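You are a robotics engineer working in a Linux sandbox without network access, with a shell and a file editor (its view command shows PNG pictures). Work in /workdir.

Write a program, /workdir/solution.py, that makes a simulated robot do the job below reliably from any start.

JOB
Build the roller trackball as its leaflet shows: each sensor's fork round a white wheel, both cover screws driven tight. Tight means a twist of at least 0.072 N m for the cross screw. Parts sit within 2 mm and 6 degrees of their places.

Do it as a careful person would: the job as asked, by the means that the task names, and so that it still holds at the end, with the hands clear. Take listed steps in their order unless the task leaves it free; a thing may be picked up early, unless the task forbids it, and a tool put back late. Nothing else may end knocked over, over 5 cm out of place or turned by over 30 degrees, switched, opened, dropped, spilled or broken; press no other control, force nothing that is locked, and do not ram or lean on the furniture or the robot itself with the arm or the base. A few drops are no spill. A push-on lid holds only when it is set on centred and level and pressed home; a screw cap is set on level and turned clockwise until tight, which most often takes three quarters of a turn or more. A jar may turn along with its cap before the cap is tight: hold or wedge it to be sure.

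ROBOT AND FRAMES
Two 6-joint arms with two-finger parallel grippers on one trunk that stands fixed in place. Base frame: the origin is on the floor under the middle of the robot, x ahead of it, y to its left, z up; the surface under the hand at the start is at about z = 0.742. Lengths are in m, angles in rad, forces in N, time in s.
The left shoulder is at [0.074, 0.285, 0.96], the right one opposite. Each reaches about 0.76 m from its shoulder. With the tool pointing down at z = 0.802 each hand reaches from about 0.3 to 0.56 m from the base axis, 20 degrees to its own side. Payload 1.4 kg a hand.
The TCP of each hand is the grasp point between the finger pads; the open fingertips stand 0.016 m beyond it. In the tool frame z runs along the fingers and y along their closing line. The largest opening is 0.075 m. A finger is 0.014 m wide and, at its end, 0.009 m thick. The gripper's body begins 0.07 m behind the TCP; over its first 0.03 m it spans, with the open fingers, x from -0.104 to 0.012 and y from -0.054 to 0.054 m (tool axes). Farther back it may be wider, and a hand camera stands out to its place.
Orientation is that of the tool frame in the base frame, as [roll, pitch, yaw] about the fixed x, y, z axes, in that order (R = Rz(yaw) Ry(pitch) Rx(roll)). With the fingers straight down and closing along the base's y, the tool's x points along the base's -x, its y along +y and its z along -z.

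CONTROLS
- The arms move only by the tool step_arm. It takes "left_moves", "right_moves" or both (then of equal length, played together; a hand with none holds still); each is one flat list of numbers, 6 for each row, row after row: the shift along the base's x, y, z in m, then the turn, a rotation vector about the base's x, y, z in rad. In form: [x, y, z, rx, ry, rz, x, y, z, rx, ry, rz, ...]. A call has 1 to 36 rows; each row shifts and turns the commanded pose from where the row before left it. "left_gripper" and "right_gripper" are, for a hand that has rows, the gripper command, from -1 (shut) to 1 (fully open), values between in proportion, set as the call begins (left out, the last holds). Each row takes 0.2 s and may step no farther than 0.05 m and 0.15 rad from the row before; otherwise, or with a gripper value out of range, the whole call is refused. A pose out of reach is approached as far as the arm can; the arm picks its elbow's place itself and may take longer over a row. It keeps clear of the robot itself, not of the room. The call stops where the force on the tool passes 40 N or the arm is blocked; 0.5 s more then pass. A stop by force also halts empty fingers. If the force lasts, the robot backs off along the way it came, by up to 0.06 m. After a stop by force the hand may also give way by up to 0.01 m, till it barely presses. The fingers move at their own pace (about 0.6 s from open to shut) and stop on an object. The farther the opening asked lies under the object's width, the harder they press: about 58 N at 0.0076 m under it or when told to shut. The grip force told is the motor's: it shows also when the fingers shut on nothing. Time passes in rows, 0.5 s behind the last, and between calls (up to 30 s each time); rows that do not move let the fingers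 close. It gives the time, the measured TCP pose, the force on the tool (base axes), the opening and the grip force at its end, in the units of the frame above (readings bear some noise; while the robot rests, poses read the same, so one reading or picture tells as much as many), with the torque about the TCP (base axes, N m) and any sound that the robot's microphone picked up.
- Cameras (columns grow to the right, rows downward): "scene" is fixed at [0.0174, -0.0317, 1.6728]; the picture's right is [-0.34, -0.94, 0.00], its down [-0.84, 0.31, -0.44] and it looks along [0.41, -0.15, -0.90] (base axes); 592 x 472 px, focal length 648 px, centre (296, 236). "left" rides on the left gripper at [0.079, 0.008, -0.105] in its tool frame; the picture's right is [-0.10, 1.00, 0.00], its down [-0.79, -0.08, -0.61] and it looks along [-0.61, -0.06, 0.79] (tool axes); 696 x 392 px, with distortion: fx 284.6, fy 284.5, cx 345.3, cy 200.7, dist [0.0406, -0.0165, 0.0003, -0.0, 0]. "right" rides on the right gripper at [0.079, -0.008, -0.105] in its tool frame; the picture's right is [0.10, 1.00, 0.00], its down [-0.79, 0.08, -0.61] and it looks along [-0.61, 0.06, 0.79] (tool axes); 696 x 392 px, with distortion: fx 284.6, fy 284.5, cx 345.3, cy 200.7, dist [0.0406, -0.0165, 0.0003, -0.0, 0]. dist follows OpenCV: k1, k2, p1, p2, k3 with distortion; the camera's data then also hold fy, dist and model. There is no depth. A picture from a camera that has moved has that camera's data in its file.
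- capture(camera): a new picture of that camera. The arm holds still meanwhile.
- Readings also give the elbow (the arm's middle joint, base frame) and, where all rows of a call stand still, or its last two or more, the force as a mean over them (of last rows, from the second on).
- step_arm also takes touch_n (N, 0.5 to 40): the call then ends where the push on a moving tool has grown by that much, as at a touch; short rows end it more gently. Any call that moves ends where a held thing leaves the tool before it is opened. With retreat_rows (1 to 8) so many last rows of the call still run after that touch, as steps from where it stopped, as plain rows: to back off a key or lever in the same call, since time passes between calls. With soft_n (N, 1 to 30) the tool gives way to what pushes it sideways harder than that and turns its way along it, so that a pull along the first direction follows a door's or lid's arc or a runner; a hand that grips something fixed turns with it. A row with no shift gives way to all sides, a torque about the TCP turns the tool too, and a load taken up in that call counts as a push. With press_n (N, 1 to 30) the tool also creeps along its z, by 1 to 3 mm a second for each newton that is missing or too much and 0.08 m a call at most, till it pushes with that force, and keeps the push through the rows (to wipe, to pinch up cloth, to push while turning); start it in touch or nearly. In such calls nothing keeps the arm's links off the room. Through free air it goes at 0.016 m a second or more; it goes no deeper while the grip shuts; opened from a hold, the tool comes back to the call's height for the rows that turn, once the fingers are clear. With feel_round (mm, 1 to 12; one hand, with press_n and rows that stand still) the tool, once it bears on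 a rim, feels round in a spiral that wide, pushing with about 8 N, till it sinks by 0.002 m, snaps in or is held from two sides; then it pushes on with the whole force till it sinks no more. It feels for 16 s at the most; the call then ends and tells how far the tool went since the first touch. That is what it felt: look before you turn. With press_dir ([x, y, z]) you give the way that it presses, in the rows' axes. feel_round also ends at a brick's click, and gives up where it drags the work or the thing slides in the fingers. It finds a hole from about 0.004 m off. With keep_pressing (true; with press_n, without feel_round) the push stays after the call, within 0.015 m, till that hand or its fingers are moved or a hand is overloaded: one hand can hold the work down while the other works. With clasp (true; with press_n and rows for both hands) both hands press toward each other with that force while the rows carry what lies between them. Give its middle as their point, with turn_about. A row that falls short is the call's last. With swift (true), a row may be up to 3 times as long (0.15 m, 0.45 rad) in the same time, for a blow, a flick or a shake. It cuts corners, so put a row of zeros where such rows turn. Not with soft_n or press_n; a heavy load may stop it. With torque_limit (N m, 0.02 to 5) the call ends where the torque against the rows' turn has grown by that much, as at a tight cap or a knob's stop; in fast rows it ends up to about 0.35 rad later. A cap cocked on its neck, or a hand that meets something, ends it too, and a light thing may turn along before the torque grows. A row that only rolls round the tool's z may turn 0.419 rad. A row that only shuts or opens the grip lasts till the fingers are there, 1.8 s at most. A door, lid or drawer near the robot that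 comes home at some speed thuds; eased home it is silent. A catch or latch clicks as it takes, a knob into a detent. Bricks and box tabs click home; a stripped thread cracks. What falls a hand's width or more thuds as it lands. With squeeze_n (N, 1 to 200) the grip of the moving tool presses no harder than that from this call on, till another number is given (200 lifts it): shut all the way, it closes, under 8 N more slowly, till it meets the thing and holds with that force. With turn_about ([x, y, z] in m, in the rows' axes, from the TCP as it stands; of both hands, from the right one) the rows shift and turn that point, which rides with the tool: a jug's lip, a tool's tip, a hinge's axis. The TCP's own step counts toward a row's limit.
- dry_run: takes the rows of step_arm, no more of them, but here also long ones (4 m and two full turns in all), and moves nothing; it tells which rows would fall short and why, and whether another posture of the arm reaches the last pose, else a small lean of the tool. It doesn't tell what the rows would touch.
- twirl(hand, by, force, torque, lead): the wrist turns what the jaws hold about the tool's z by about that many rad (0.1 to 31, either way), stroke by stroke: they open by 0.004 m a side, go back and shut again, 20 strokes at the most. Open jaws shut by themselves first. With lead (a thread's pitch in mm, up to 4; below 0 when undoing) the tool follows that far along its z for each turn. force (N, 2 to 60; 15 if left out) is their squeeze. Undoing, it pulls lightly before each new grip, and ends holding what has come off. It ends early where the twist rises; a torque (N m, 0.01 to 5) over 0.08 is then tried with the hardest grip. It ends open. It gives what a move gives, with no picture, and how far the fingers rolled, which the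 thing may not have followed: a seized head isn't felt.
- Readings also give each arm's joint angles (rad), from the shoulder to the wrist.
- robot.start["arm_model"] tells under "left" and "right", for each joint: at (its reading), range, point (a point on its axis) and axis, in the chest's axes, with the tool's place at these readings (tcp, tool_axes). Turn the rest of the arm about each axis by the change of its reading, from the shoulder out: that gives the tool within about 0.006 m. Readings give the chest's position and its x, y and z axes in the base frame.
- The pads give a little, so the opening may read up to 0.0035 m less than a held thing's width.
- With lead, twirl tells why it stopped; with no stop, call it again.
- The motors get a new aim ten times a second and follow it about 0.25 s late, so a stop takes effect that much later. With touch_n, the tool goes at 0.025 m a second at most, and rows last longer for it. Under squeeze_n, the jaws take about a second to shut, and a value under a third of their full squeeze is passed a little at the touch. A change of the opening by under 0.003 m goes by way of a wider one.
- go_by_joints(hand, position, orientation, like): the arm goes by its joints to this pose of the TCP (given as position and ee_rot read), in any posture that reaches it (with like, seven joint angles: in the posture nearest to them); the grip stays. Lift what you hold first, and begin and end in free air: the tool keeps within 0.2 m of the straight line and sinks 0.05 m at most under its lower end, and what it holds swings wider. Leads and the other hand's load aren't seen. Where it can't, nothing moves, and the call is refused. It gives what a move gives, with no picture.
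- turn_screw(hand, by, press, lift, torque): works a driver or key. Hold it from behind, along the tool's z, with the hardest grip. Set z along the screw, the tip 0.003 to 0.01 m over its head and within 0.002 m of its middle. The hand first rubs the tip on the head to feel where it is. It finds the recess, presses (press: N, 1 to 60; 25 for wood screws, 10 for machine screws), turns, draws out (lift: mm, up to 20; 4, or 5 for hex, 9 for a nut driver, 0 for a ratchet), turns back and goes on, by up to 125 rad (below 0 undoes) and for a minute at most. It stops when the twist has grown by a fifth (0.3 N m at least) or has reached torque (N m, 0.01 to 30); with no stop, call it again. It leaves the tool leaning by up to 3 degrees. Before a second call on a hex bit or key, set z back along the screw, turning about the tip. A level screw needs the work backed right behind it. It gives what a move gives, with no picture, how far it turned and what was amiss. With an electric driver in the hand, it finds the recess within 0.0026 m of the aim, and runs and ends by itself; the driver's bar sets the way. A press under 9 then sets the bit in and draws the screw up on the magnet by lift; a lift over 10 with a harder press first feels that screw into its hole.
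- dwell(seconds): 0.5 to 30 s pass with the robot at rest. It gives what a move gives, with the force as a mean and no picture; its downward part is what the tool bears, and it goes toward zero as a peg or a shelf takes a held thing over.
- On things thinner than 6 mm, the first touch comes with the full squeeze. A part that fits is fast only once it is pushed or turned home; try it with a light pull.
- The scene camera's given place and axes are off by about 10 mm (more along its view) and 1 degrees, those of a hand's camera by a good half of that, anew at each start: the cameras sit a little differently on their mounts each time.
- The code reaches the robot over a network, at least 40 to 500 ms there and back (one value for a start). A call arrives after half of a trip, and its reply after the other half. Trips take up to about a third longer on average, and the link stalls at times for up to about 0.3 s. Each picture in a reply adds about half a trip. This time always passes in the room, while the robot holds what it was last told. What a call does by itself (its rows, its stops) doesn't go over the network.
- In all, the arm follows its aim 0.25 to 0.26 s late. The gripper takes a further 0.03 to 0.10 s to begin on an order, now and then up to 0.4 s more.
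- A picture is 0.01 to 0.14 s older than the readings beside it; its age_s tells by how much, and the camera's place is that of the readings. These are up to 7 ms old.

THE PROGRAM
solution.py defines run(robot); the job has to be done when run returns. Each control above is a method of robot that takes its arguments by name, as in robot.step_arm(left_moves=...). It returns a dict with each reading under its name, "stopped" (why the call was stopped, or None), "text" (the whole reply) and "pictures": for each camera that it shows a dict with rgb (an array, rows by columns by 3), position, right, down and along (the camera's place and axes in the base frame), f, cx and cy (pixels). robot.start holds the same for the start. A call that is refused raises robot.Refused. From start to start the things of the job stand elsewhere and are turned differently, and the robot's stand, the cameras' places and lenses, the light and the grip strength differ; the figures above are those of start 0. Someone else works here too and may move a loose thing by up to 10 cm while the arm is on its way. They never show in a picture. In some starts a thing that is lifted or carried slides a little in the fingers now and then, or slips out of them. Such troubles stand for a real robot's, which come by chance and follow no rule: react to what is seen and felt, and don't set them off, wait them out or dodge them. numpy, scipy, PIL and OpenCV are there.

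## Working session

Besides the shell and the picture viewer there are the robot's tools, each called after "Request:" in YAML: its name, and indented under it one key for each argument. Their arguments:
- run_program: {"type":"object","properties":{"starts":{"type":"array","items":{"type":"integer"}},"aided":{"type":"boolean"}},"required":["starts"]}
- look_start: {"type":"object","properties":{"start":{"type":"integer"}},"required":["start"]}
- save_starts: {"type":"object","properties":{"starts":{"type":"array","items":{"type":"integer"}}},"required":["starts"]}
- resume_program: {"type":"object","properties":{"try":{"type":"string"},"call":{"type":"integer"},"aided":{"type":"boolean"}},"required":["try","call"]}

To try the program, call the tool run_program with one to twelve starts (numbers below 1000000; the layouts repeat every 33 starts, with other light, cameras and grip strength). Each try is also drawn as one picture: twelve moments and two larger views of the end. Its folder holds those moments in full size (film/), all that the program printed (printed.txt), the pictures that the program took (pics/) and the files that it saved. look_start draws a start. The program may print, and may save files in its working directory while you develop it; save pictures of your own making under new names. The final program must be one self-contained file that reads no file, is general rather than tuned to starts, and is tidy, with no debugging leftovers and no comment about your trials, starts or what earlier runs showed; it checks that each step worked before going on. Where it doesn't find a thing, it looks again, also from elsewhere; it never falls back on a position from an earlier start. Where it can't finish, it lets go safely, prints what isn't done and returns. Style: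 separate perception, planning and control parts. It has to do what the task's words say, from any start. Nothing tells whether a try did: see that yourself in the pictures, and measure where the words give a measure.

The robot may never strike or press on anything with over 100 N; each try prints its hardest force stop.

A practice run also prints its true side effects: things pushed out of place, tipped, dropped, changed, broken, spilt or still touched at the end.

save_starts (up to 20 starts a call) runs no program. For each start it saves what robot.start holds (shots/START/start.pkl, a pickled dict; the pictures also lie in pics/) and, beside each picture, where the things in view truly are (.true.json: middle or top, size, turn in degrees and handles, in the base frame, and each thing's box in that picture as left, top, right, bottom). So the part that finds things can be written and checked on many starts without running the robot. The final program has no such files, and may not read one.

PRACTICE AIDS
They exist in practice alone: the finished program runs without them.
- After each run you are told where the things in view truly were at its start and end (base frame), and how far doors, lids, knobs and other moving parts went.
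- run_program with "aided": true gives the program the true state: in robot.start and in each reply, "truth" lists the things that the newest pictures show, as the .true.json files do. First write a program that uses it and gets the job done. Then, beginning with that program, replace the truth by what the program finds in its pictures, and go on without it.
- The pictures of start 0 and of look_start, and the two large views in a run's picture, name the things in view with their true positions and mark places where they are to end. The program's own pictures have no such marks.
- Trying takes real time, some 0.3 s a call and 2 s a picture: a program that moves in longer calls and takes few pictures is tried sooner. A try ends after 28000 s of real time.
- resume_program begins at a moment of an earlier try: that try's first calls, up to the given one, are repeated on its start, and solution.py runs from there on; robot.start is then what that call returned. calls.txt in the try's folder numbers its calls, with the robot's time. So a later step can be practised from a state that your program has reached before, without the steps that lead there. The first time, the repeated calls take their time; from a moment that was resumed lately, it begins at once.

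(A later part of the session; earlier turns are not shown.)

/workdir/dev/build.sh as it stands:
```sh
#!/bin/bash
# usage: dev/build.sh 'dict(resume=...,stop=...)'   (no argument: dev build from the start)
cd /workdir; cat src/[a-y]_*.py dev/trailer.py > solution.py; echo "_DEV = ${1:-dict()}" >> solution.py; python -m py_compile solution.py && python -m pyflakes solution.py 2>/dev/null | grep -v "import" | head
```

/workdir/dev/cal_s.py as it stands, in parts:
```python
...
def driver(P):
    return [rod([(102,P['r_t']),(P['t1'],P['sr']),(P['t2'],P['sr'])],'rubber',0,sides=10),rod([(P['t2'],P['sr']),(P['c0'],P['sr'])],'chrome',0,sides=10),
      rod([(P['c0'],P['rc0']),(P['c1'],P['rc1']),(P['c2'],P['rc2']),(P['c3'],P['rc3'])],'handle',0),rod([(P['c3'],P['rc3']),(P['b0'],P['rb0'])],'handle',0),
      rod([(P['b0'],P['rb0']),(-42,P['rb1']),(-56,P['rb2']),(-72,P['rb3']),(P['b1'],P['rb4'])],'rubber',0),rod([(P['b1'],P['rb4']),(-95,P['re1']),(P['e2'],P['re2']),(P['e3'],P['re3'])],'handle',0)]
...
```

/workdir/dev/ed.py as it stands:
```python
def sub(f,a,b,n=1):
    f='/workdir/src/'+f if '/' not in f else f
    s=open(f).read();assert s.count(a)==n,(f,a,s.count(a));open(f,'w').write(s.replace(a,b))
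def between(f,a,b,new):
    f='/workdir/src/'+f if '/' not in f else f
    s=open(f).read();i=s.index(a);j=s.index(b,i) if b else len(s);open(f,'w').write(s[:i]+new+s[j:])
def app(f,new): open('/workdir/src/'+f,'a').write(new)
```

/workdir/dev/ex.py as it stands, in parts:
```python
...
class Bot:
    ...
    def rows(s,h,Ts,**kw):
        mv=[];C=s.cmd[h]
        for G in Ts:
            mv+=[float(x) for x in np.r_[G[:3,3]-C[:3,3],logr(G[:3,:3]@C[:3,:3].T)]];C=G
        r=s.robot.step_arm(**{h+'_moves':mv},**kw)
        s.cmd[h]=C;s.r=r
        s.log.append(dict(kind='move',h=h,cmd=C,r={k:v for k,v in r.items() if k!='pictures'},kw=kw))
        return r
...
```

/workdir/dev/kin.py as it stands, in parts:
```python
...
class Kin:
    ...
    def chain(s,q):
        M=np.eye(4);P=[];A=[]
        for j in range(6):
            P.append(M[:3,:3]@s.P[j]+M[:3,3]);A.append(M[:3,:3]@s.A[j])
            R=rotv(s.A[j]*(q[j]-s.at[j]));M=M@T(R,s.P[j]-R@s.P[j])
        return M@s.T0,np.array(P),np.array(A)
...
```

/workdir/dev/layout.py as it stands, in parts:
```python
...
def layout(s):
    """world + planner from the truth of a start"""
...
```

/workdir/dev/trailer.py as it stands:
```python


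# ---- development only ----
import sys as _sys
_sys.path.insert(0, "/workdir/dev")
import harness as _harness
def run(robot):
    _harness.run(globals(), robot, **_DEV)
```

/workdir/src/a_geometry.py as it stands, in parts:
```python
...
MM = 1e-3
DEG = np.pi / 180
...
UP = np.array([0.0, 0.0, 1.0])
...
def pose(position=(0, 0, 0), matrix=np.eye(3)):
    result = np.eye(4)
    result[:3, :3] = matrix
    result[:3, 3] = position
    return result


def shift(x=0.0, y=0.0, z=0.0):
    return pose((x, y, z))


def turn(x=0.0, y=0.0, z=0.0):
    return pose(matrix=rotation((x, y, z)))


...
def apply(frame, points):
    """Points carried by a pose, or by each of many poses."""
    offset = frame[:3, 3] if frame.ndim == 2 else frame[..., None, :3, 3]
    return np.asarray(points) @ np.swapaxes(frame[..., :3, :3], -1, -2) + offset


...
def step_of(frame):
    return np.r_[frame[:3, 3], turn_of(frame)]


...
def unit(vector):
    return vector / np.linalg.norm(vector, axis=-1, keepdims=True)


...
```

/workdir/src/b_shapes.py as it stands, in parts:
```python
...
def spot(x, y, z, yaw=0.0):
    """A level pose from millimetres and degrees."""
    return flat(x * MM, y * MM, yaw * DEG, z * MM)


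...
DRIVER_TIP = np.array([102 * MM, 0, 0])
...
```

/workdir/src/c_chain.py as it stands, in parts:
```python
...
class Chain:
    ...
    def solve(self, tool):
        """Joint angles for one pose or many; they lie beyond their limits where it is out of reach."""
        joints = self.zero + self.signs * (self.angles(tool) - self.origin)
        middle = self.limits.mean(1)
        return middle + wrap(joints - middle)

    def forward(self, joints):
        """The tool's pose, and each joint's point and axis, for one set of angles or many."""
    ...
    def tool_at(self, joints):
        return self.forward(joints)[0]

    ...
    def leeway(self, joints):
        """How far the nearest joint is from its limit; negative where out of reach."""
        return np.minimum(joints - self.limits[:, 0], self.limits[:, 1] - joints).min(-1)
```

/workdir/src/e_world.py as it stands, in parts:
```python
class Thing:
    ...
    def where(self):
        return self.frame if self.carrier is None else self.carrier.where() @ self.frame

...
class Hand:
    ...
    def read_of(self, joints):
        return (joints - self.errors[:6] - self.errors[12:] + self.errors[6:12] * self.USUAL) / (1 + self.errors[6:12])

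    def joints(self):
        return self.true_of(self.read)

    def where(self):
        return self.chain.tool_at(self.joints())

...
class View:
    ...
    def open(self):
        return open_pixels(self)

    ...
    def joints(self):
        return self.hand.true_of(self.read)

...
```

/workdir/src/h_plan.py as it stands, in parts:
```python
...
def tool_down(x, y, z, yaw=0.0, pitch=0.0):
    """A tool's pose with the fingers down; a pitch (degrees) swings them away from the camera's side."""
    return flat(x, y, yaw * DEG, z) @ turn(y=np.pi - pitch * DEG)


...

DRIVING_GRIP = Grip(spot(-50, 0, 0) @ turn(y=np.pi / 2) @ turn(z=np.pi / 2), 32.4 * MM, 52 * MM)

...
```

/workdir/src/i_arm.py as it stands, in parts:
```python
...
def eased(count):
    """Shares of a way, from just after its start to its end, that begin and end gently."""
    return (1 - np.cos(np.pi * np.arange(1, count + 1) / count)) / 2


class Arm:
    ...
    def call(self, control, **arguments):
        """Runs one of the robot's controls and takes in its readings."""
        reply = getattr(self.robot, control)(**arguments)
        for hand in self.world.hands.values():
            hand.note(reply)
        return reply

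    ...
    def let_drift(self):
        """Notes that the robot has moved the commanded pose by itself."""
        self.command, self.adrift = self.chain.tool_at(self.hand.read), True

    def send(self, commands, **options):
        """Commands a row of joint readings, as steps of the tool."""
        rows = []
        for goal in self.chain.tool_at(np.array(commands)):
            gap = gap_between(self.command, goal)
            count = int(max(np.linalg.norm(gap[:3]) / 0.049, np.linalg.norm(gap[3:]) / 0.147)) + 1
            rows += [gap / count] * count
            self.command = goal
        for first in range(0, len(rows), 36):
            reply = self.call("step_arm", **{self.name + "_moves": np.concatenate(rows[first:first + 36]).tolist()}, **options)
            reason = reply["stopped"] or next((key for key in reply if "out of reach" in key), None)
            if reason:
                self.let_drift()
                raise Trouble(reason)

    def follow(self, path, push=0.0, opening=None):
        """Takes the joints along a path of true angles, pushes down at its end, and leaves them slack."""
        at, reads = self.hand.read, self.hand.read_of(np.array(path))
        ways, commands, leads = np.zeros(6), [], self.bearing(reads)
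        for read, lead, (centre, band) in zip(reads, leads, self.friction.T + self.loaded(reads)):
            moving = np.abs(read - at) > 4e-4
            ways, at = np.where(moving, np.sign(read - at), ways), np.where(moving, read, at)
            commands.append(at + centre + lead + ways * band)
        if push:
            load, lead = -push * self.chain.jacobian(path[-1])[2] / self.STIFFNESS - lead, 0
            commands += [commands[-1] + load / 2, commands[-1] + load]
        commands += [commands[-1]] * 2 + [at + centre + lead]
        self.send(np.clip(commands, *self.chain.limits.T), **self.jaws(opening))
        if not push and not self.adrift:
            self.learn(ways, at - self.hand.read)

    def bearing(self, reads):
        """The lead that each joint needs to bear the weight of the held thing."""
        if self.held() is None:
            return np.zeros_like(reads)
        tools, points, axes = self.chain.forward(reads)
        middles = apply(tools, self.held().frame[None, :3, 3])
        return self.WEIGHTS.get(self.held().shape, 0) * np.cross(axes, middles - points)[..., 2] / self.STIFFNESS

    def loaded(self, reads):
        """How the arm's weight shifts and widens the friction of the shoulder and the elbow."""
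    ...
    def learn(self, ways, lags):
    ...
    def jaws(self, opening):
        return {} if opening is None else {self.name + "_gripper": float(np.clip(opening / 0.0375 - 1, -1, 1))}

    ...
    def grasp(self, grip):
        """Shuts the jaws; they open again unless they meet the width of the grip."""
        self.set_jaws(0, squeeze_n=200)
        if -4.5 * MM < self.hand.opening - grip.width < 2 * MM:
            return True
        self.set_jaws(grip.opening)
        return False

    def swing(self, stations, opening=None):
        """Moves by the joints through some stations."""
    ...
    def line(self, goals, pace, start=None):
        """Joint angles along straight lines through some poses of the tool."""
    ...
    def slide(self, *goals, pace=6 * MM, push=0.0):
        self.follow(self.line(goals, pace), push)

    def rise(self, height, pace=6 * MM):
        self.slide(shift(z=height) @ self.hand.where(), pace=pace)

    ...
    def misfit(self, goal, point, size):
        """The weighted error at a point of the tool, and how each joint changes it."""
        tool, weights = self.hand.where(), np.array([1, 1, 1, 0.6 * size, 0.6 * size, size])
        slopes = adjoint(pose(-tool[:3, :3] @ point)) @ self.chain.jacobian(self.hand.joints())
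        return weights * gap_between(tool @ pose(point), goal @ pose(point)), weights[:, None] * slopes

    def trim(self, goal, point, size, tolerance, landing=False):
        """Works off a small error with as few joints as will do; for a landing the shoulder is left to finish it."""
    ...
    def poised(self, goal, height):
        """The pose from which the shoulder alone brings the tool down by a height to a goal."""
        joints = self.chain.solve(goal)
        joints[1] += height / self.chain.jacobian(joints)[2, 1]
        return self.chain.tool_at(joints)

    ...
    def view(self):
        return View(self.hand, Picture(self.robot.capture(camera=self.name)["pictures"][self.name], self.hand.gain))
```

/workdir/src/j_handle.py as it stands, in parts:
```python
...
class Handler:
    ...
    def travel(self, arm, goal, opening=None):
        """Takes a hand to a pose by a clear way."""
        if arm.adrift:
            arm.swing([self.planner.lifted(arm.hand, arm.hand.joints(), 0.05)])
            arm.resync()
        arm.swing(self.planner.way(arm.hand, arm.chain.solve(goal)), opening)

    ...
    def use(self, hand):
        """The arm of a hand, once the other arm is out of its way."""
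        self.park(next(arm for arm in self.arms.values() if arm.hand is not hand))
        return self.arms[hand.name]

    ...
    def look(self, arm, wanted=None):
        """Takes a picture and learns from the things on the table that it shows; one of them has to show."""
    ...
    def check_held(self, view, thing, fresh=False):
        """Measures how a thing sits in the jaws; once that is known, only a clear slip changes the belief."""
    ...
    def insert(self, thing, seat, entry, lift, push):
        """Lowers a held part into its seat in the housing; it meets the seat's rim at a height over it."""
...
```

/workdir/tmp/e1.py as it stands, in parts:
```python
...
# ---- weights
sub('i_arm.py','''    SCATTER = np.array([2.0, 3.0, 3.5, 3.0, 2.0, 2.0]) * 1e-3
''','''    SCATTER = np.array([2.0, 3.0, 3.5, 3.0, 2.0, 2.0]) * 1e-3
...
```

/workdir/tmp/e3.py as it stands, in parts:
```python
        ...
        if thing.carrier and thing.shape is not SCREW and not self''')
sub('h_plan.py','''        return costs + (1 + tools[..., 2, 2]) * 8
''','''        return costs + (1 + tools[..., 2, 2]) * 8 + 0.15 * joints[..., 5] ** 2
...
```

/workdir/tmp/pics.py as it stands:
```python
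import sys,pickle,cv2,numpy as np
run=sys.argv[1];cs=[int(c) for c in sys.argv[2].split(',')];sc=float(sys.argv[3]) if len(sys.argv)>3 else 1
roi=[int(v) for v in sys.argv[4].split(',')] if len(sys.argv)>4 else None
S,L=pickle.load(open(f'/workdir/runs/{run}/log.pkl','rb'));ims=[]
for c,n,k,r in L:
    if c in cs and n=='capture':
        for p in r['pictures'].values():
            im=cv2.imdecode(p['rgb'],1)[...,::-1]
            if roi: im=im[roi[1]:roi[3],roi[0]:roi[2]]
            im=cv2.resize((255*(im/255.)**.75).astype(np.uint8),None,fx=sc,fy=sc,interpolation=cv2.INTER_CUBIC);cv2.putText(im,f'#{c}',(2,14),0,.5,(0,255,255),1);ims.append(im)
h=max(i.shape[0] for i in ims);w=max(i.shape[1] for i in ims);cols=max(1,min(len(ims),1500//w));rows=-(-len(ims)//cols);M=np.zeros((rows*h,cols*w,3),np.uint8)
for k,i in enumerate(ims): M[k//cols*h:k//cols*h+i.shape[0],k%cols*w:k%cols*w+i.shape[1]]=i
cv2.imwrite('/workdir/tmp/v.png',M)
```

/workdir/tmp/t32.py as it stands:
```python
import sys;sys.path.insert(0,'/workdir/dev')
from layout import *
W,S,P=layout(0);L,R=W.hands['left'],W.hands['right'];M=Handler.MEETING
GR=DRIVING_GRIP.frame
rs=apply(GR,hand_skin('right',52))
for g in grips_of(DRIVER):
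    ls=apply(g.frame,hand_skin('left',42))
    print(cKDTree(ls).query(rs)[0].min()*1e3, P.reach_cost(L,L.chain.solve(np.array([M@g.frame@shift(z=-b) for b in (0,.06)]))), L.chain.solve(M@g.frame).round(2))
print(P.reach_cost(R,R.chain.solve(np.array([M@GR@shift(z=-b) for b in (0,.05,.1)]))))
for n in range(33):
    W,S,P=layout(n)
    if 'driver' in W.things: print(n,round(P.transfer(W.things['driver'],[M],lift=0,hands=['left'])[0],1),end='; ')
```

View /workdir/tmp/v.png

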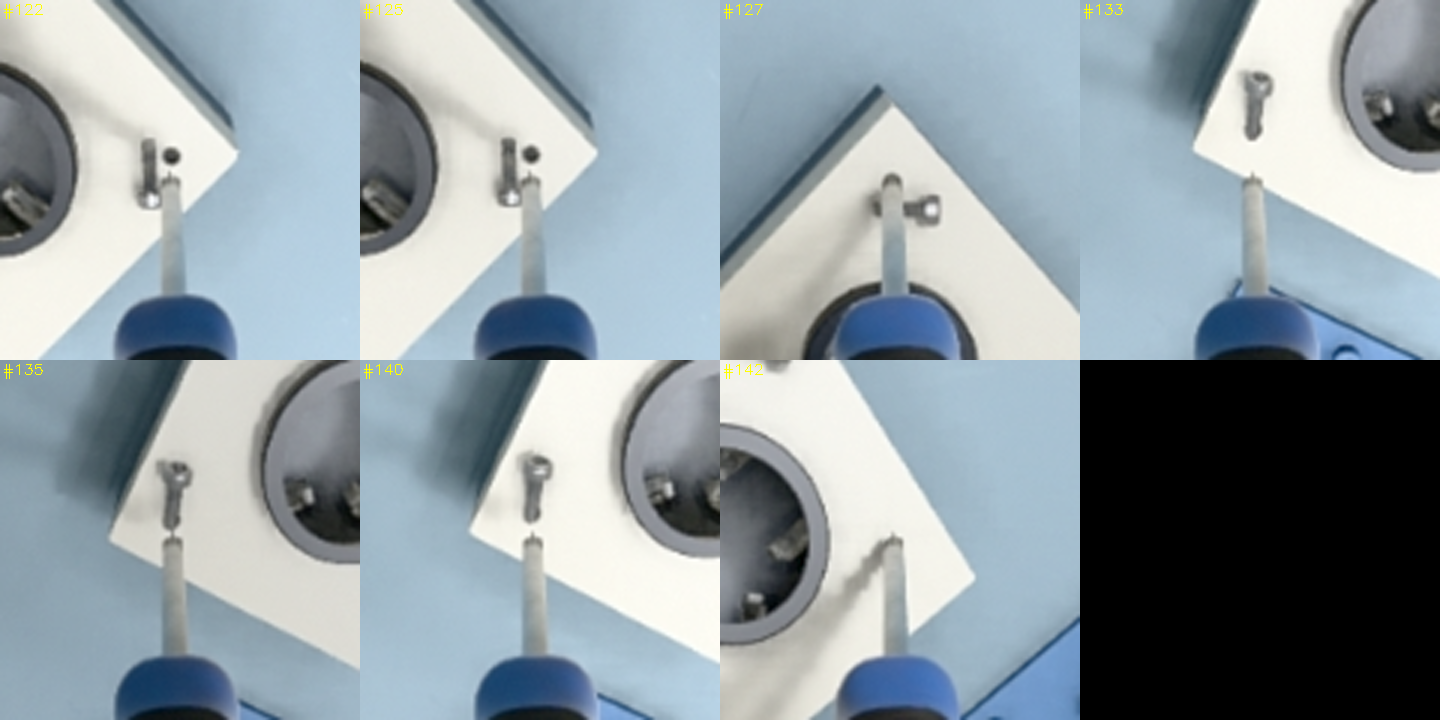

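```bash
cd /workdir && cat > tmp/x_drive.py <<'EOF'
housing=job.things['housing'];driver=job.things['driver'];arm=job.use(job.world.hands['right'])
for k in sorted((0,1),key=lambda k:np.linalg.norm((job.things[f'screw {k+1}'].where()[:3,3]-arm.chain.base)[:2])):
    screw=job.things[f'screw {k+1}']
    head=screw.where()[:3,3];out=unit((head-arm.chain.base)*[1,1,0]);yaw=np.arctan2(out[1],out[0])/DEG
    def goal(h):
        T=tool_down(0,0,0,yaw);T[:3,3]=screw.where()[:3,3]+h*UP-T[:3,:3]@apply(driver.frame,DRIVER_TIP);return T
    rel=lambda:f"{(apply(driver.where(),DRIVER_TIP)-screw.where()[:3,3])/MM} lean {arm.hand.where()[:2,2]/DEG} q {arm.hand.read.round(2).tolist()}"
    say('reach',np.linalg.norm((head-arm.chain.base)[:2]),arm.chain.solve(goal(.02)),'driver in hand',six(step_of(driver.frame@DRIVING_GRIP.frame)))
    job.travel(arm,goal(.02));job.check_held(job.look(arm,housing),driver,fresh=True)
    arm.slide(goal(.006));v=job.look(arm,housing);job.check_held(v,driver,fresh=True)
    arm.trim(goal(.006),apply(driver.frame,DRIVER_TIP),.03,.8*MM);say('aimed',rel())
    job.look(arm,housing)
    for by in (3,60,60,60):
        r=arm.call('turn_screw',hand='right',by=by,press=10,lift=4,torque=0.12);arm.let_drift();say('after',rel(),r['right_force'],r['right_moment'])
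        v=arm.view()
        if r['stopped']: break
    arm.rise(.02);job.look(arm,housing)
EOF
dev/build.sh 'dict(resume="/workdir/runs/017_start4/ck_7_48.pkl",extra="/workdir/tmp/x_drive.py")'
```

```text
(no output)
```

Request:
resume_program:
  try: "017_start4"
  call: 48

```text
start 4: the program ran to its end; ended at 437 s after 101 calls; force stops 0; side effects: tb driver is still touched; picture: runs/027_start4/film.png
truly, at the start (base frame, m): trackball housing middle [0.375, -0.088, 0.762], turned 4.0 degrees; encoder roller middle [0.512, 0.114, 0.76], turned -86.0 degrees; encoder roller middle [0.515, 0.063, 0.76], turned -86.0 degrees; brass idler roller middle [0.513, 0.012, 0.76], turned -86.0 degrees; optical fork sensor middle [0.269, -0.303, 0.756], turned 30.0 degrees; optical fork sensor middle [0.515, -0.226, 0.756], turned 1.0 degrees; red ball middle [0.554, -0.054, 0.775], turned 94.0 degrees; trackball cover middle [0.381, -0.235, 0.757], turned -92.0 degrees; cross screw middle [0.488, -0.037, 0.758], turned 94.0 degrees; cross screw middle [0.491, -0.078, 0.758], turned 94.0 degrees; red plug middle [0.303, 0.181, 0.748], turned -90.0 degrees; green plug middle [0.258, 0.181, 0.748], turned -90.0 degrees; blue plug middle [0.348, 0.181, 0.748], turned -90.0 degrees; white trackball middle [0.311, -0.368, 0.76], turned 123.0 degrees; yellow plug middle [0.393, 0.181, 0.748], turned -90.0 degrees; yellow parts tray middle [0.311, -0.368, 0.75], turned 123.0 degrees
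truly, at the end (base frame, m): trackball housing middle [0.375, -0.088, 0.762], turned 5.0 degrees; encoder roller middle [0.512, 0.114, 0.76], turned -86.0 degrees; encoder roller middle [0.515, 0.063, 0.76], turned -86.0 degrees; brass idler roller middle [0.513, 0.012, 0.76], turned -86.0 degrees; optical fork sensor middle [0.269, -0.303, 0.756], turned 30.0 degrees; optical fork sensor middle [0.515, -0.226, 0.756], turned 1.0 degrees; red ball middle [0.554, -0.054, 0.775], turned 94.0 degrees; trackball cover middle [0.375, -0.088, 0.779], turned 4.0 degrees; cross screw middle [0.419, -0.125, 0.784], turned -115.0 degrees; cross screw middle [0.331, -0.05, 0.785], turned -174.0 degrees; blue screwdriver middle [0.418, -0.13, 0.908], turned 99.0 degrees; roller rest middle [0.524, 0.022, 0.751], turned -86.0 degrees; trackball leaflet middle [0.726, -0.109, 0.875], turned -88.0 degrees; white trackball middle [0.311, -0.368, 0.76], turned 123.0 degrees; green plug middle [0.258, 0.181, 0.748], turned -90.0 degrees; yellow parts tray middle [0.311, -0.368, 0.75], turned 123.0 degrees
reached the end: 149 calls, 28 pictures, t 437, real 265
```

```bash
cd /workdir && sed -n '/^reach/,$p' runs/027_start4/trace.txt | cut -c1-300 | grep -v "obs rest"; OMP_NUM_THREADS=1 python tmp/pics.py 027_start4 $(seq -s, 115 149) 3 300,50,400,150
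```

```text
reach 0.3673840025380703 [ 0.7  0.6  1.1  1.4  1.6 -0. ] driver in hand [0.7 0.0 0.8 -0.0 0.0 -0.0]
  #122 r move26 err [1.2 0.4 -1.1 0.2 -0.1 -0.1] at [332.3 -50.5 966.8]
  #123 obs housing ok 0.88 n647 [0.2 0.3 -0.3 -0.0 -0.0 0.0]
  #123 held driver 0.47 n171 | 0.53 n196 -> [0.1 0.0 0.1 -0.0 -0.1 -0.0]
  #124 r move4 err [-0.4 -0.6 -0.8 -0.2 0.3 -0.1] at [330.7 -51.7 953.2]
  #125 obs housing ok 0.89 n677 [0.3 0.4 -0.5 0.0 -0.0 -0.0]
  #125 held driver 0.52 n189 | 0.56 n205 -> [0.1 0.0 0.1 0.0 0.0 -0.0]
  #126 r move1 err [-0.1 -0.8 -0.9 -0.2 0.2 0.3] at [331.1 -51.9 953.2]
  #127 r move1 err [1.3 1.3 2.0 0.3 -0.3 0.4] at [332.8 -49.7 956. ]
  #128 r move1 err [-0.0 -0.4 -0.3 -0.1 0.1 -0.1] at [331.3 -51.3 954. ]
aimed [-0.4 -0.6  5.9] lean [-0.2 -0.1] q [0.74, 0.57, 1.2, 1.38, 1.56, 0.02]
  #129 obs housing ok 0.89 n659 [-0.0 0.2 -0.0 0.0 -0.0 -0.0]
#130 turn_screw: the bit has left its recess {'time': 372.3, 'turned': 0.454}
after [-5.4 -7.9 -6.7] lean [-6.5 -0.7] q [0.62, 0.65, 1.14, 1.45, 1.5, 0.58] [-3.8, -2.5, -2.2] [-0.04, -0.03, -0.01]
  #132 r move5 err [4.9 3.0 -3.0 0.5 -0.7 1.3] at [348.2 -54.5 957.3]
  #133 obs housing ok 0.89 n653 [-0.1 -0.1 -0.1 0.0 -0.0 -0.1]
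reach 0.3991350450258517 [ 0.5  0.7  0.9  1.5  1.6 -0. ] driver in hand [0.9 0.1 1.0 -0.0 -0.0 -0.0]
  #134 r move6 err [50.1 35.1 -9.1 8.3 -11.7 1.1] at [400.1 -19.3 997.5]
#135 go_by_joints: None {'time': 378.8}
  #136 jaws None -> 28.6 51.1N
  #137 r move9 err [-1.8 0.3 -2.7 -0.2 0.1 -0.3] at [ 418.3 -125.7  965.4]
  #138 obs housing ok 0.59 n403 [-0.2 -0.3 0.2 0.0 0.0 -0.1]
  #138 held driver 0.48 n175 | 0.54 n199 -> [0.1 -0.0 -0.1 0.1 0.1 -0.0]
  #139 r move3 err [-0.7 -0.4 -2.5 -0.2 0.4 0.1] at [ 419.6 -126.   951.5]
  #140 obs housing ok 0.64 n436 [-0.3 -0.1 0.2 0.0 0.0 -0.1]
  #140 held driver 0.49 n177 | 0.47 n174 -> [0.0 0.0 -0.1 0.0 -0.1 -0.0]
  #141 r move1 err [0.3 0.1 1.2 0.1 -0.3 0.2] at [ 420.  -125.5  955.2]
  #142 r move1 err [-0.2 0.1 1.3 0.0 -0.1 -0.1] at [ 419.7 -125.3  955.1]
  #143 r move1 err [0.1 0.0 1.1 0.1 -0.2 0.2] at [ 419.8 -125.3  955.1]
  #144 r move1 err [0.2 -0.1 0.1 0.1 -0.0 -0.0] at [ 420.  -125.5  954. ]
aimed [0.3 0.3 6.1] lean [0.1 0. ] q [0.45, 0.72, 0.95, 1.47, 1.56, 0.02]
  #145 obs housing ok 0.64 n428 [0.2 -0.1 -0.4 0.0 0.0 -0.0]
#146 turn_screw: the bit has left its recess {'time': 434.2, 'turned': 0.75}
after [ 6.9  0.9 -6.3] lean [2.8 1.6] q [0.5, 0.6, 1.19, 1.3, 1.56, -0.52] [2.8, 0.9, 0.1] [-0.02, -0.07, -0.01]
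  #148 r move5 err [0.1 -2.5 -2.6 -0.4 0.4 3.6] at [ 419.1 -131.2  958.8]
  #149 obs housing ok 0.78 n634 [-0.7 -0.1 1.2 0.1 0.0 -0.1]
```

View /workdir/tmp/v.png

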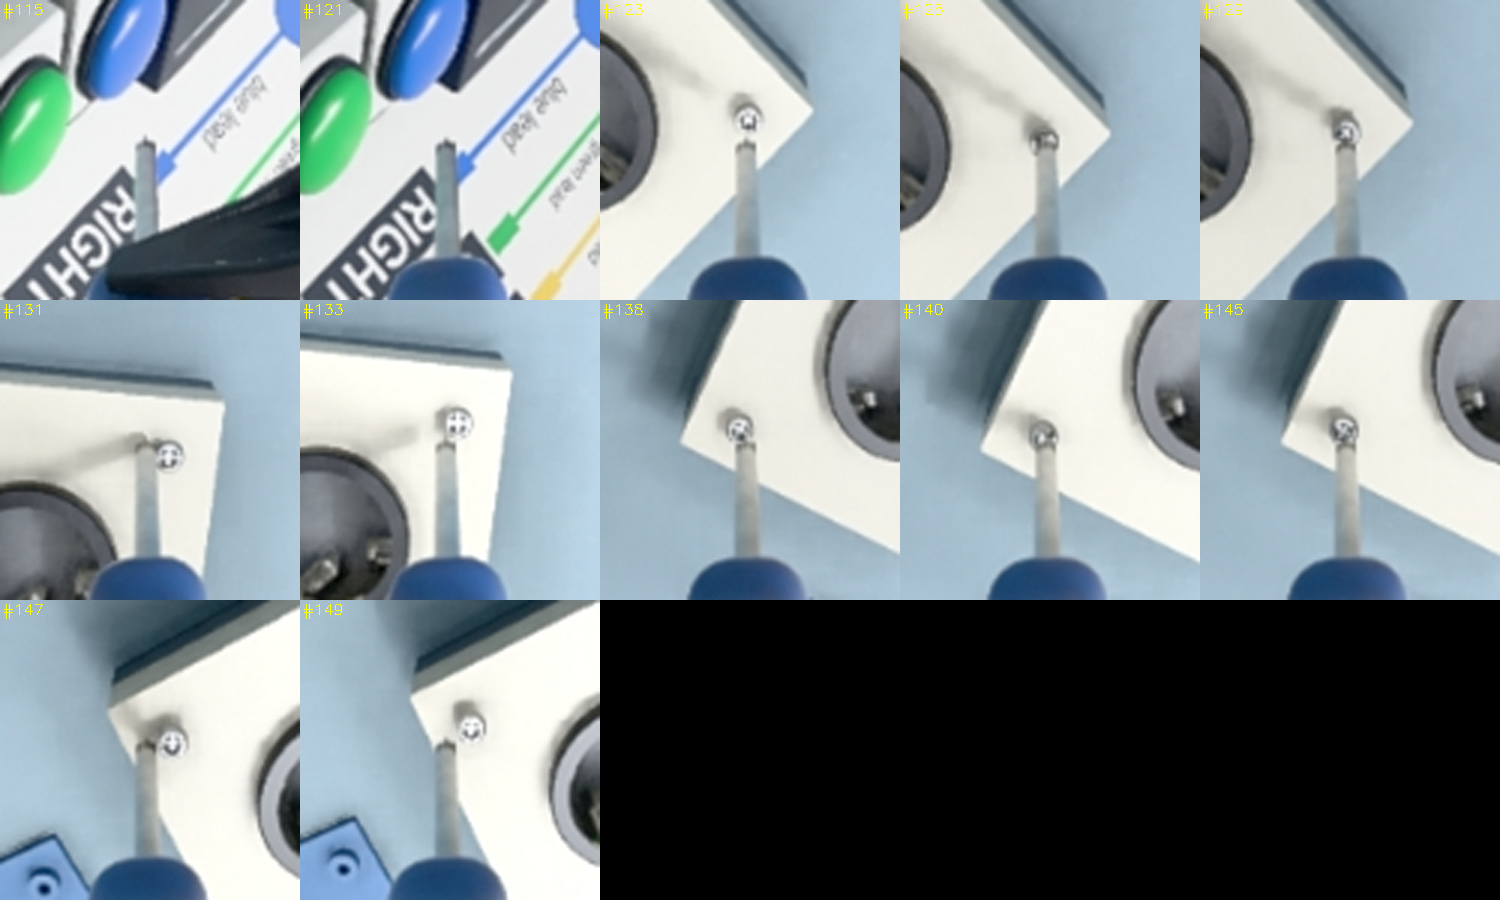

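```bash
cd /workdir
cat > tmp/e4.py <<'EOF'
import sys;sys.path.insert(0,'/workdir/dev')
from ed import *
sub('h_plan.py','@ turn(z=np.pi / 2), 32.4 * MM, 52 * MM)','@ turn(z=np.pi / 2) @ spot(44, 0, 0), 28 * MM, 52 * MM)')
sub('i_arm.py','if -4.5 * MM < self.hand.opening - grip.width < 2 * MM:','if -7.5 * MM < self.hand.opening - grip.width < 4 * MM:')
EOF
python tmp/e4.py; OMP_NUM_THREADS=1 python tmp/t32.py; ls runs/027_start4; OMP_NUM_THREADS=1 python - <<'EOF'
import sys;sys.path.insert(0,'/workdir/dev')
from layout import *
W,S,P=layout(0);R=W.hands['right'];print(R.chain.wrist*1e3,R.chain.limits)
for r in np.arange(.2,.48,.03):
    T=pose(R.chain.base)@tool_down(r,0,.742+.053+.152+.012)@spot(44,0,0);q=R.chain.solve(T);print(round(r,2),q.round(2),R.chain.leeway(q).round(2))
EOF
```

```text
18.031362421773963 [0. 0.] [0.23 0.5  1.85 0.63 0.69 1.36]
15.242112113658076 [0. 0.] [0.26 0.43 1.88 0.61 0.82 1.43]
12.59211897975482 [0. 0.] [0.3  0.37 1.9  0.6  0.95 1.48]
9.146861179904525 [0. 0.] [0.35 0.32 1.91 0.61 1.1  1.54]
[0. 0. 0.]
0 3.2; 1 4.1; 2 1.6; 3 4.4; 5 1.6; 6 1.6; 7 1.6; 8 1.7; 9 1.7; 10 3.2; 11 1.6; 12 3.3; 14 1.6; 15 1.6; 16 3.5; 17 1.6; 18 1.6; 20 1.6; 21 2.3; 22 5.0; 23 1.6; 24 4.2; 25 1.6; 26 3.2; 27 1.6; 28 3.2; 29 1.6; 30 1.6; 31 1.6; 32 1.6; calls.txt
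ck_7_48.pkl
ck_8_94.pkl
ck_9_121.pkl
end.pkl
film
film.png
fits.pkl
log.pkl
pics
printed.txt
solution.py
trace.txt
[ -44.06   -0.03 -166.23] [[-2.58  3.02]
 [-1.54  2.06]
 [ 0.44  3.05]
 [-1.54  1.54]
 [ 0.03  3.11]
 [-2.06  2.06]]
0.2 [-0.   -0.28  2.15  1.27  1.57 -0.  ] 0.26
0.23 [-0.   -0.16  2.05  1.24  1.57 -0.  ] 0.29
0.26 [-0.   -0.04  1.95  1.23  1.57 -0.  ] 0.3
0.29 [-0.    0.07  1.83  1.23  1.57 -0.  ] 0.3
0.32 [ 0.    0.19  1.71  1.25  1.57 -0.  ] 0.29
0.35 [ 0.    0.3   1.56  1.28  1.57 -0.  ] 0.26
0.38 [ 0.    0.42  1.4   1.32  1.57 -0.  ] 0.21
0.41 [ 0.    0.55  1.2   1.39  1.57 -0.  ] 0.15
0.44 [ 0.    0.7   0.96  1.48  1.57 -0.  ] 0.06
0.47 [ 0.    0.93  0.56  1.65  1.57 -0.  ] -0.12
```

```bash
cd /workdir && cat > tmp/e5.py <<'EOF'
import sys;sys.path.insert(0,'/workdir/dev')
from ed import *
between('i_arm.py','    def follow(self','    def bearing(','''    def lead(self, path):
        """For a path of true joint angles: the commands, and at its end the readings, ways of moving and slack command."""
        at, reads = self.hand.read, self.hand.read_of(np.array(path))
        ways, commands = np.zeros(6), []
        for read, load, (centre, band) in zip(reads, self.bearing(reads), self.friction.T + self.loaded(reads)):
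            moving = np.abs(read - at) > 4e-4
            ways, at = np.where(moving, np.sign(read - at), ways), np.where(moving, read, at)
            commands.append(at + centre + load + ways * band)
        return commands, at, ways, at + centre

    def pressing(self, force, point=np.zeros(3)):
        """The lead that makes a point of the tool press down with a force."""
        tool, points, axes = self.chain.forward(self.hand.joints())
        return -force * np.cross(axes, apply(tool, point) - points)[:, 2] / self.STIFFNESS

    def follow(self, path, push=0.0, opening=None):
        """Takes the joints along a path of true angles, pushes down at its end, and leaves them slack."""
        commands, at, ways, slack = self.lead(path)
        load = self.bearing(at[None])[0]
        if push:
            commands += [commands[-1] + share * (self.pressing(push) - load) for share in (0.5, 1)]
        self.send(commands + [commands[-1]] * 2 + [slack if push else slack + load], **self.jaws(opening))
        if not push and not self.adrift:
            self.learn(ways, at - self.hand.read)

''')
sub('i_arm.py','self.chain.tool_at(np.array(commands)):','self.chain.tool_at(np.clip(commands, *self.chain.limits.T)):')
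EOF
python tmp/e5.py; cat > tmp/x_drive.py <<'EOF'
housing=job.things['housing'];driver=job.things['driver'];arm=job.use(job.world.hands['right']);E6=np.eye(6)[5]
def truth(p):
    r=tap.log[-1][3];T=[t for t in r.get('truth',[]) if 'screw' in t['name'] and 'driver' not in t['name']]
    T=sorted(T,key=lambda t:np.linalg.norm(np.array(t['centre'])-p))
    return (T[0]['centre'],T[0]['yaw']) if T else None
for k in sorted((0,1),key=lambda k:np.linalg.norm((job.things[f'screw {k+1}'].where()[:3,3]-arm.chain.base)[:2])):
    screw=job.things[f'screw {k+1}'];sunk=0
    head=screw.where()[:3,3];out=unit((head-arm.chain.base)*[1,1,0]);yaw=np.arctan2(out[1],out[0])/DEG
    tip=lambda:apply(driver.frame,DRIVER_TIP)
    def goal(h):
        T=tool_down(0,0,0,yaw+90);T[:3,3]=screw.where()[:3,3]+(h-sunk)*UP-T[:3,:3]@tip();return T
    at=lambda:apply(driver.where(),DRIVER_TIP)-screw.where()[:3,3]
    rel=lambda:f"{at()/MM} lean {arm.hand.where()[:2,2]/DEG}"
    say('reach',np.linalg.norm((head-arm.chain.base)[:2]),arm.chain.solve(goal(.02)),'driver in hand',six(step_of(driver.frame@DRIVING_GRIP.frame)))
    job.travel(arm,goal(.02));job.check_held(job.look(arm,housing),driver,fresh=True);say('truth',truth(head))
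    done=False
    for stroke in range(14):
        arm.slide(arm.poised(goal(0),3*MM));v=job.look(arm,housing);job.check_held(v,driver,fresh=stroke==0)
        arm.trim(goal(0),tip(),.02,.6*MM,landing=True);say('aimed',rel())
        e,sl=arm.misfit(goal(0),tip(),0)
        path=[arm.hand.joints()+np.eye(6)[1]*s*e[2]/sl[2,1] for s in eased(4)];rim=arm.chain.tool_at(path[-1])
        path+=arm.line([shift(z=-2.5*MM)@rim],1.5*MM,rim)
        C,_,ways,slack=arm.lead(path);P=arm.pressing(7,tip());base=C[-1]+P
        arm.send(C+[C[-1]+P/2,base,base]);say('landed',rel())
        down=(arm.chain.solve(shift(z=-1*MM)@rim)-arm.chain.solve(rim))
        q0=arm.hand.read[5];ang=0;step=.4;lags=[];base[5]=q0
        while ang<3.15:
            n=max(1,int(step/.1));rows=[base+E6*(ang+step*(i+1)/n)+down*ang*.8/6.28 for i in range(n)];ang+=step
            arm.send(rows+[rows[-1]]);r=tap.log[-1][3];lag=(q0+ang-arm.hand.read[5])*1e3
            lags.append(f"{lag:.0f}/{at()[2]/MM:.1f}"+(' '+str([x for x in r if 'sound' in x or 'hear' in x]) if len(r)>22 else ''))
            extra={a:b for a,b in r.items() if not a.startswith(('left_','right_','chest')) and a not in('text','pictures','stopped','truth','time')}
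            if extra: say(extra)
            if lag>19: step=.05
            if lag>45 or extra or len(lags)>45: done=True;break
        v=arm.view();say('stroke',stroke,' '.join(lags),rel(),truth(head))
        sunk=max(0,-at()[2]-2.5*MM)
        arm.follow([arm.hand.joints()]);arm.rise(7*MM)
        if done: break
        arm.swing([arm.chain.solve(goal(5*MM))])
    arm.rise(.015);job.look(arm,housing);say(truth(head))
EOF
dev/build.sh 'dict(resume="/workdir/runs/027_start4/ck_8_94.pkl",extra="/workdir/tmp/x_drive.py")'
```

```text
(no output)
```

Request:
resume_program:
  try: "027_start4"
  call: 94
  aided: true

```text
start 4: the program ran to its end; ended at 343 s after 48 calls; force stops 0; side effects: tb driver is still touched; picture: runs/028_start4/film.png
truly, at the start (base frame, m): trackball housing middle [0.375, -0.088, 0.762], turned 4.0 degrees; encoder roller middle [0.512, 0.114, 0.76], turned -86.0 degrees; encoder roller middle [0.515, 0.063, 0.76], turned -86.0 degrees; brass idler roller middle [0.513, 0.012, 0.76], turned -86.0 degrees; optical fork sensor middle [0.269, -0.303, 0.756], turned 30.0 degrees; optical fork sensor middle [0.515, -0.226, 0.756], turned 1.0 degrees; red ball middle [0.554, -0.054, 0.775], turned 94.0 degrees; trackball cover middle [0.381, -0.235, 0.757], turned -92.0 degrees; cross screw middle [0.488, -0.037, 0.758], turned 94.0 degrees; cross screw middle [0.491, -0.078, 0.758], turned 94.0 degrees; red plug middle [0.303, 0.181, 0.748], turned -90.0 degrees; green plug middle [0.258, 0.181, 0.748], turned -90.0 degrees; blue plug middle [0.348, 0.181, 0.748], turned -90.0 degrees; white trackball middle [0.311, -0.368, 0.76], turned 123.0 degrees; yellow plug middle [0.393, 0.181, 0.748],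 turned -90.0 degrees; yellow parts tray middle [0.311, -0.368, 0.75], turned 123.0 degrees
truly, at the end (base frame, m): trackball housing middle [0.375, -0.088, 0.762], turned 4.0 degrees; encoder roller middle [0.512, 0.114, 0.76], turned -86.0 degrees; encoder roller middle [0.515, 0.063, 0.76], turned -86.0 degrees; brass idler roller middle [0.513, 0.012, 0.76], turned -86.0 degrees; optical fork sensor middle [0.269, -0.303, 0.756], turned 30.0 degrees; optical fork sensor middle [0.515, -0.226, 0.756], turned 1.0 degrees; red ball middle [0.554, -0.054, 0.775], turned 94.0 degrees; trackball cover middle [0.375, -0.088, 0.779], turned 4.0 degrees; cross screw middle [0.419, -0.126, 0.785], turned -7.0 degrees; cross screw middle [0.331, -0.05, 0.785], turned -176.0 degrees; blue screwdriver middle [0.418, -0.126, 0.916], turned -179.0 degrees; white trackball middle [0.311, -0.368, 0.76], turned 123.0 degrees; roller rest middle [0.524, 0.022, 0.751], turned -86.0 degrees; yellow parts tray middle [0.311, -0.368, 0.75], turned 123.0 degrees; trackball leaflet middle [0.726, -0.109, 0.875], turned -88.0 degrees; green plug middle [0.258, 0.181, 0.748], turned -90.0 degrees
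reached the end: 142 calls, 16 pictures, t 343, real 103
```

```bash
cd /workdir && cat runs/028_start4/trace.txt | cut -c1-300 | grep -v "obs rest\|obs housing"; OMP_NUM_THREADS=1 python tmp/pics.py 028_start4 $(seq -s, 110 149) 2 270,60,430,220
```

```text
== 8 take the screwdriver (call 94, t 0, real 0)
  take driver left tool z [-0.06, -0.01, -1.0] x [-0.98, -0.21, 0.06]
  #95 r move18 err [1.1 1.0 0.2 0.0 -0.1 0.1] at [ 251.1 -449.   980.2]
  #96 l move19 err [-0.8 -0.1 -1.1 -0.2 -0.1 0.2] at [312.5  27.8 797.3]
  #97 obs driver ok 0.66 n222 [-0.8 1.0 -0.0 0.0 -0.1 0.6]
  #98 l move9 err [0.2 -0.1 0.4 0.2 0.1 -0.0] at [312.7  28.5 763.8]
  #99 obs driver ok 0.65 n175 [-0.4 -0.1 0.0 0.0 0.0 0.1]
  #100 jaws 0 -> 25.5 50.6N
  #101 l move9 err [-1.2 0.5 -3.9 0.1 0.1 -0.2] at [312.   29.3 794.9]
  #102 held driver 0.66 n171 | 0.70 n177 -> [-0.0 -0.2 -0.2 -0.1 -0.1 -0.1]
  #103 l move10 err [0.4 4.0 -4.9 1.2 0.3 0.3] at [391.2  63.9 909.9]
  #104 held driver 0.66 n168 | 0.67 n166
  #105 r move24 err [0.7 -0.9 -2.1 -0.1 0.2 -0.4] at [294.8 -30.7 941.4]
  #106 obs driver ok 0.56 n211 [-0.4 -0.5 -1.8 0.1 1.1 -0.0]
  #107 r move12 err [0.5 -0.9 -0.4 -0.0 0.1 -0.4] at [319.3  13.3 922.1]
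  #108 obs driver ok 0.54 n215 [0.8 -0.5 -0.6 -0.1 0.0 -0.0]
  #109 r move11 err [-0.6 -0.8 0.8 0.2 0.3 0.1] at [338.7  48.9 903.6]
  #110 obs driver ok 0.54 n167 [0.2 -0.8 0.4 -0.0 0.0 -0.1]
  #111 r move1 err [0.6 -0.3 -0.6 -0.1 0.0 -0.3] at [340.2  49.5 902.6]
  #112 jaws 0 -> 24.9 50.8N
  #113 jaws 0.0425 -> 42.7 0.1N
  #114 l move12 err [0.1 -0.8 0.6 -0.1 -0.3 -0.2] at [385.3  92.6 962.8]
  #115 l move22 err [-0.2 -0.7 -0.1 -0.2 -0.1 0.2] at [249.8 419.3 979.9]
  #116 held driver 0.50 n148 | 0.58 n173 -> [-0.3 0.1 -0.3 -0.3 -0.3 -0.3]
reach 0.3674294140870149 [ 0.7  0.4  1.4  1.3  1.6 -1.6] driver in hand [0.3 -0.0 -0.3 -0.3 0.4 -0.3]
  #118 r move37 err [0.1 0.9 -2.3 -0.4 0.5 0.3] at [360.3 -81.2 964.8]
  #119 held driver 0.55 n151 | 0.56 n154 -> [-0.1 0.0 0.1 -0.1 -0.6 -0.1]
truth ([0.331, -0.05, 0.785], -174.0)
  #120 r move4 err [1.4 0.7 -1.3 -0.1 0.4 -0.1] at [362.9 -82.2 948.4]
  #121 held driver 0.56 n153 | 0.56 n153 -> [0.0 0.0 0.1 0.0 -0.2 -0.1]
  #122 r move1 err [1.0 0.2 0.6 0.1 -0.0 0.1] at [363.3 -82.9 948.1]
  #123 r move1 err [0.3 0.4 0.5 0.1 -0.1 -0.0] at [363.  -82.8 948. ]
aimed [0.9 1.  1.5] lean [-0.2  0.2]
landed [ 0.7 -1.1 -2.7] lean [-0.5 -0.3]
{"right joints allow a turn about the tool's z of": [3.316, -0.873]}
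stroke 0 13/-2.4 [] [ 0.5 -0.5 -2.4] lean [-0.4 -0.4] ([0.331, -0.05, 0.785], -176.0)
  #127 r move1 err [0.0 -0.4 1.3 0.1 -0.2 -0.3] at [349.1 -92.6 945.8]
  #128 r move3 err [0.6 0.1 -0.3 0.2 -0.1 -0.1] at [349.7 -92.4 952.5]
  #129 r move4 err [-0.2 0.4 -0.4 -0.1 0.1 0.1] at [349.5 -92.  967. ]
([0.331, -0.05, 0.785], -176.0)
reach 0.3984681181720659 [ 0.4  0.5  1.2  1.4  1.6 -1.6] driver in hand [0.4 0.0 -0.2 -0.4 -0.3 -0.5]
  #131 r move10 err [2.1 -0.6 -1.4 -0.1 0.4 0.1] at [ 441.6 -166.8  965.4]
  #132 held driver 0.64 n175 | 0.65 n176 -> [-0.1 0.0 -0.1 -0.1 -0.2 -0.0]
truth ([0.419, -0.126, 0.785], -7.0)
  #133 r move4 err [0.6 1.4 -2.2 -0.3 0.4 0.0] at [ 440.5 -165.2  947.3]
  #134 held driver 0.62 n168 | 0.61 n168 -> [-0.1 0.0 -0.1 0.1 -0.1 -0.0]
  #135 r move1 err [0.2 0.3 0.2 0.1 -0.1 0.0] at [ 440.2 -165.9  946.9]
aimed [0.5 0.7 0.4] lean [-0.  -0.1]
landed [-0.4 -0.3 -2.5] lean [-0.3 -0.5]
{"right joints allow a turn about the tool's z of": [3.316, -0.873]}
stroke 0 14/-2.3 [] [ 0.2  0.1 -2.3] lean [-0.3 -0.5] ([0.419, -0.126, 0.785], -7.0)
  #139 r move1 err [-0.4 0.4 1.2 0.0 -0.1 -0.2] at [ 423.7 -170.1  945.6]
  #140 r move3 err [1.4 0.7 0.8 0.3 -0.4 -0.1] at [ 425.1 -169.4  953.4]
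  #141 r move4 err [0.2 -0.0 -1.7 -0.1 0.2 0.1] at [ 425.3 -169.4  966.8]
([0.419, -0.126, 0.785], -7.0)
```

View /workdir/tmp/v.png

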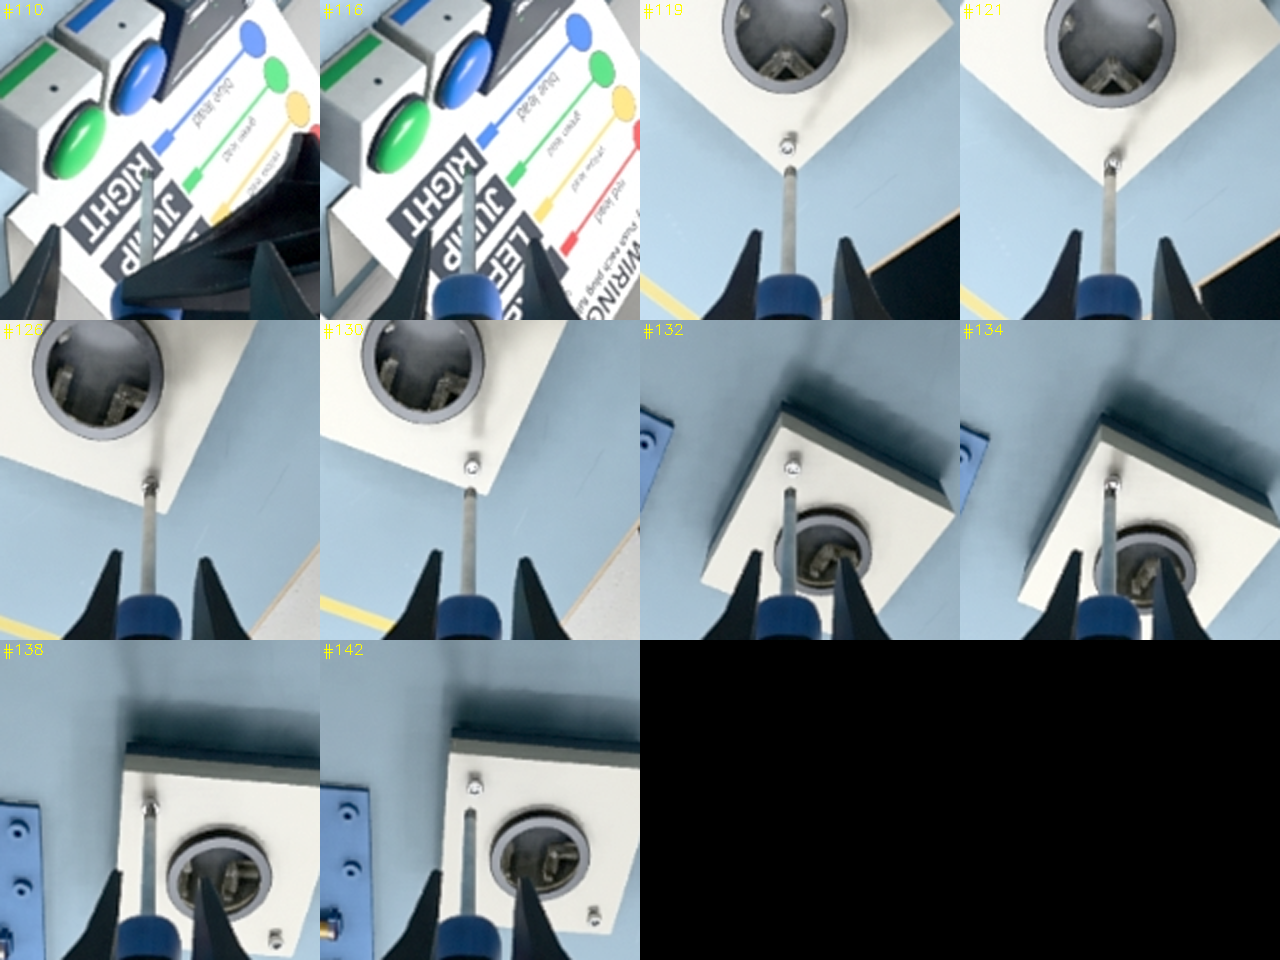

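```bash
cd /workdir && python - <<'EOF'
s=open('tmp/x_drive.py').read()
s=s.replace("""+(' '+str([x for x in r if 'sound' in x or 'hear' in x]) if len(r)>22 else ''))""",")")
s=s.replace("('left_','right_','chest')","('left_','right_','chest','right joints allow')")
open('tmp/x_drive.py','w').write(s)
EOF
echo ok
```

```text
ok
```

Request:
resume_program:
  try: "027_start4"
  call: 94
  aided: true

```text
start 4: the program ran to its end; ended at 484 s after 160 calls; force stops 0; side effects: tb driver is still touched; picture: runs/029_start4/film.png
truly, at the start (base frame, m): trackball housing middle [0.375, -0.088, 0.762], turned 4.0 degrees; encoder roller middle [0.512, 0.114, 0.76], turned -86.0 degrees; encoder roller middle [0.515, 0.063, 0.76], turned -86.0 degrees; brass idler roller middle [0.513, 0.012, 0.76], turned -86.0 degrees; optical fork sensor middle [0.269, -0.303, 0.756], turned 30.0 degrees; optical fork sensor middle [0.515, -0.226, 0.756], turned 1.0 degrees; red ball middle [0.554, -0.054, 0.775], turned 94.0 degrees; trackball cover middle [0.381, -0.235, 0.757], turned -92.0 degrees; cross screw middle [0.488, -0.037, 0.758], turned 94.0 degrees; cross screw middle [0.491, -0.078, 0.758], turned 94.0 degrees; red plug middle [0.303, 0.181, 0.748], turned -90.0 degrees; green plug middle [0.258, 0.181, 0.748], turned -90.0 degrees; blue plug middle [0.348, 0.181, 0.748], turned -90.0 degrees; white trackball middle [0.311, -0.368, 0.76], turned 123.0 degrees; yellow plug middle [0.393, 0.181, 0.748], turned -90.0 degrees; yellow parts tray middle [0.311, -0.368, 0.75], turned 123.0 degrees
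truly, at the end (base frame, m): trackball housing middle [0.375, -0.088, 0.762], turned 4.0 degrees; encoder roller middle [0.512, 0.114, 0.76], turned -86.0 degrees; encoder roller middle [0.515, 0.063, 0.76], turned -86.0 degrees; brass idler roller middle [0.513, 0.012, 0.76], turned -86.0 degrees; optical fork sensor middle [0.269, -0.303, 0.756], turned 30.0 degrees; optical fork sensor middle [0.515, -0.226, 0.756], turned 1.0 degrees; red ball middle [0.554, -0.054, 0.775], turned 94.0 degrees; trackball cover middle [0.375, -0.088, 0.779], turned 4.0 degrees; cross screw middle [0.419, -0.126, 0.784], turned -123.0 degrees; cross screw middle [0.331, -0.05, 0.784], turned -106.0 degrees; blue screwdriver middle [0.42, -0.123, 0.914], turned 50.0 degrees; roller rest middle [0.524, 0.022, 0.751], turned -86.0 degrees; green plug middle [0.258, 0.181, 0.748], turned -90.0 degrees; red plug middle [0.303, 0.181, 0.748], turned -90.0 degrees; white trackball middle [0.311, -0.368, 0.76], turned 123.0 degrees; blue plug middle [0.348, 0.181, 0.748], turned -90.0 degrees
reached the end: 254 calls, 18 pictures, t 484, real 283
```

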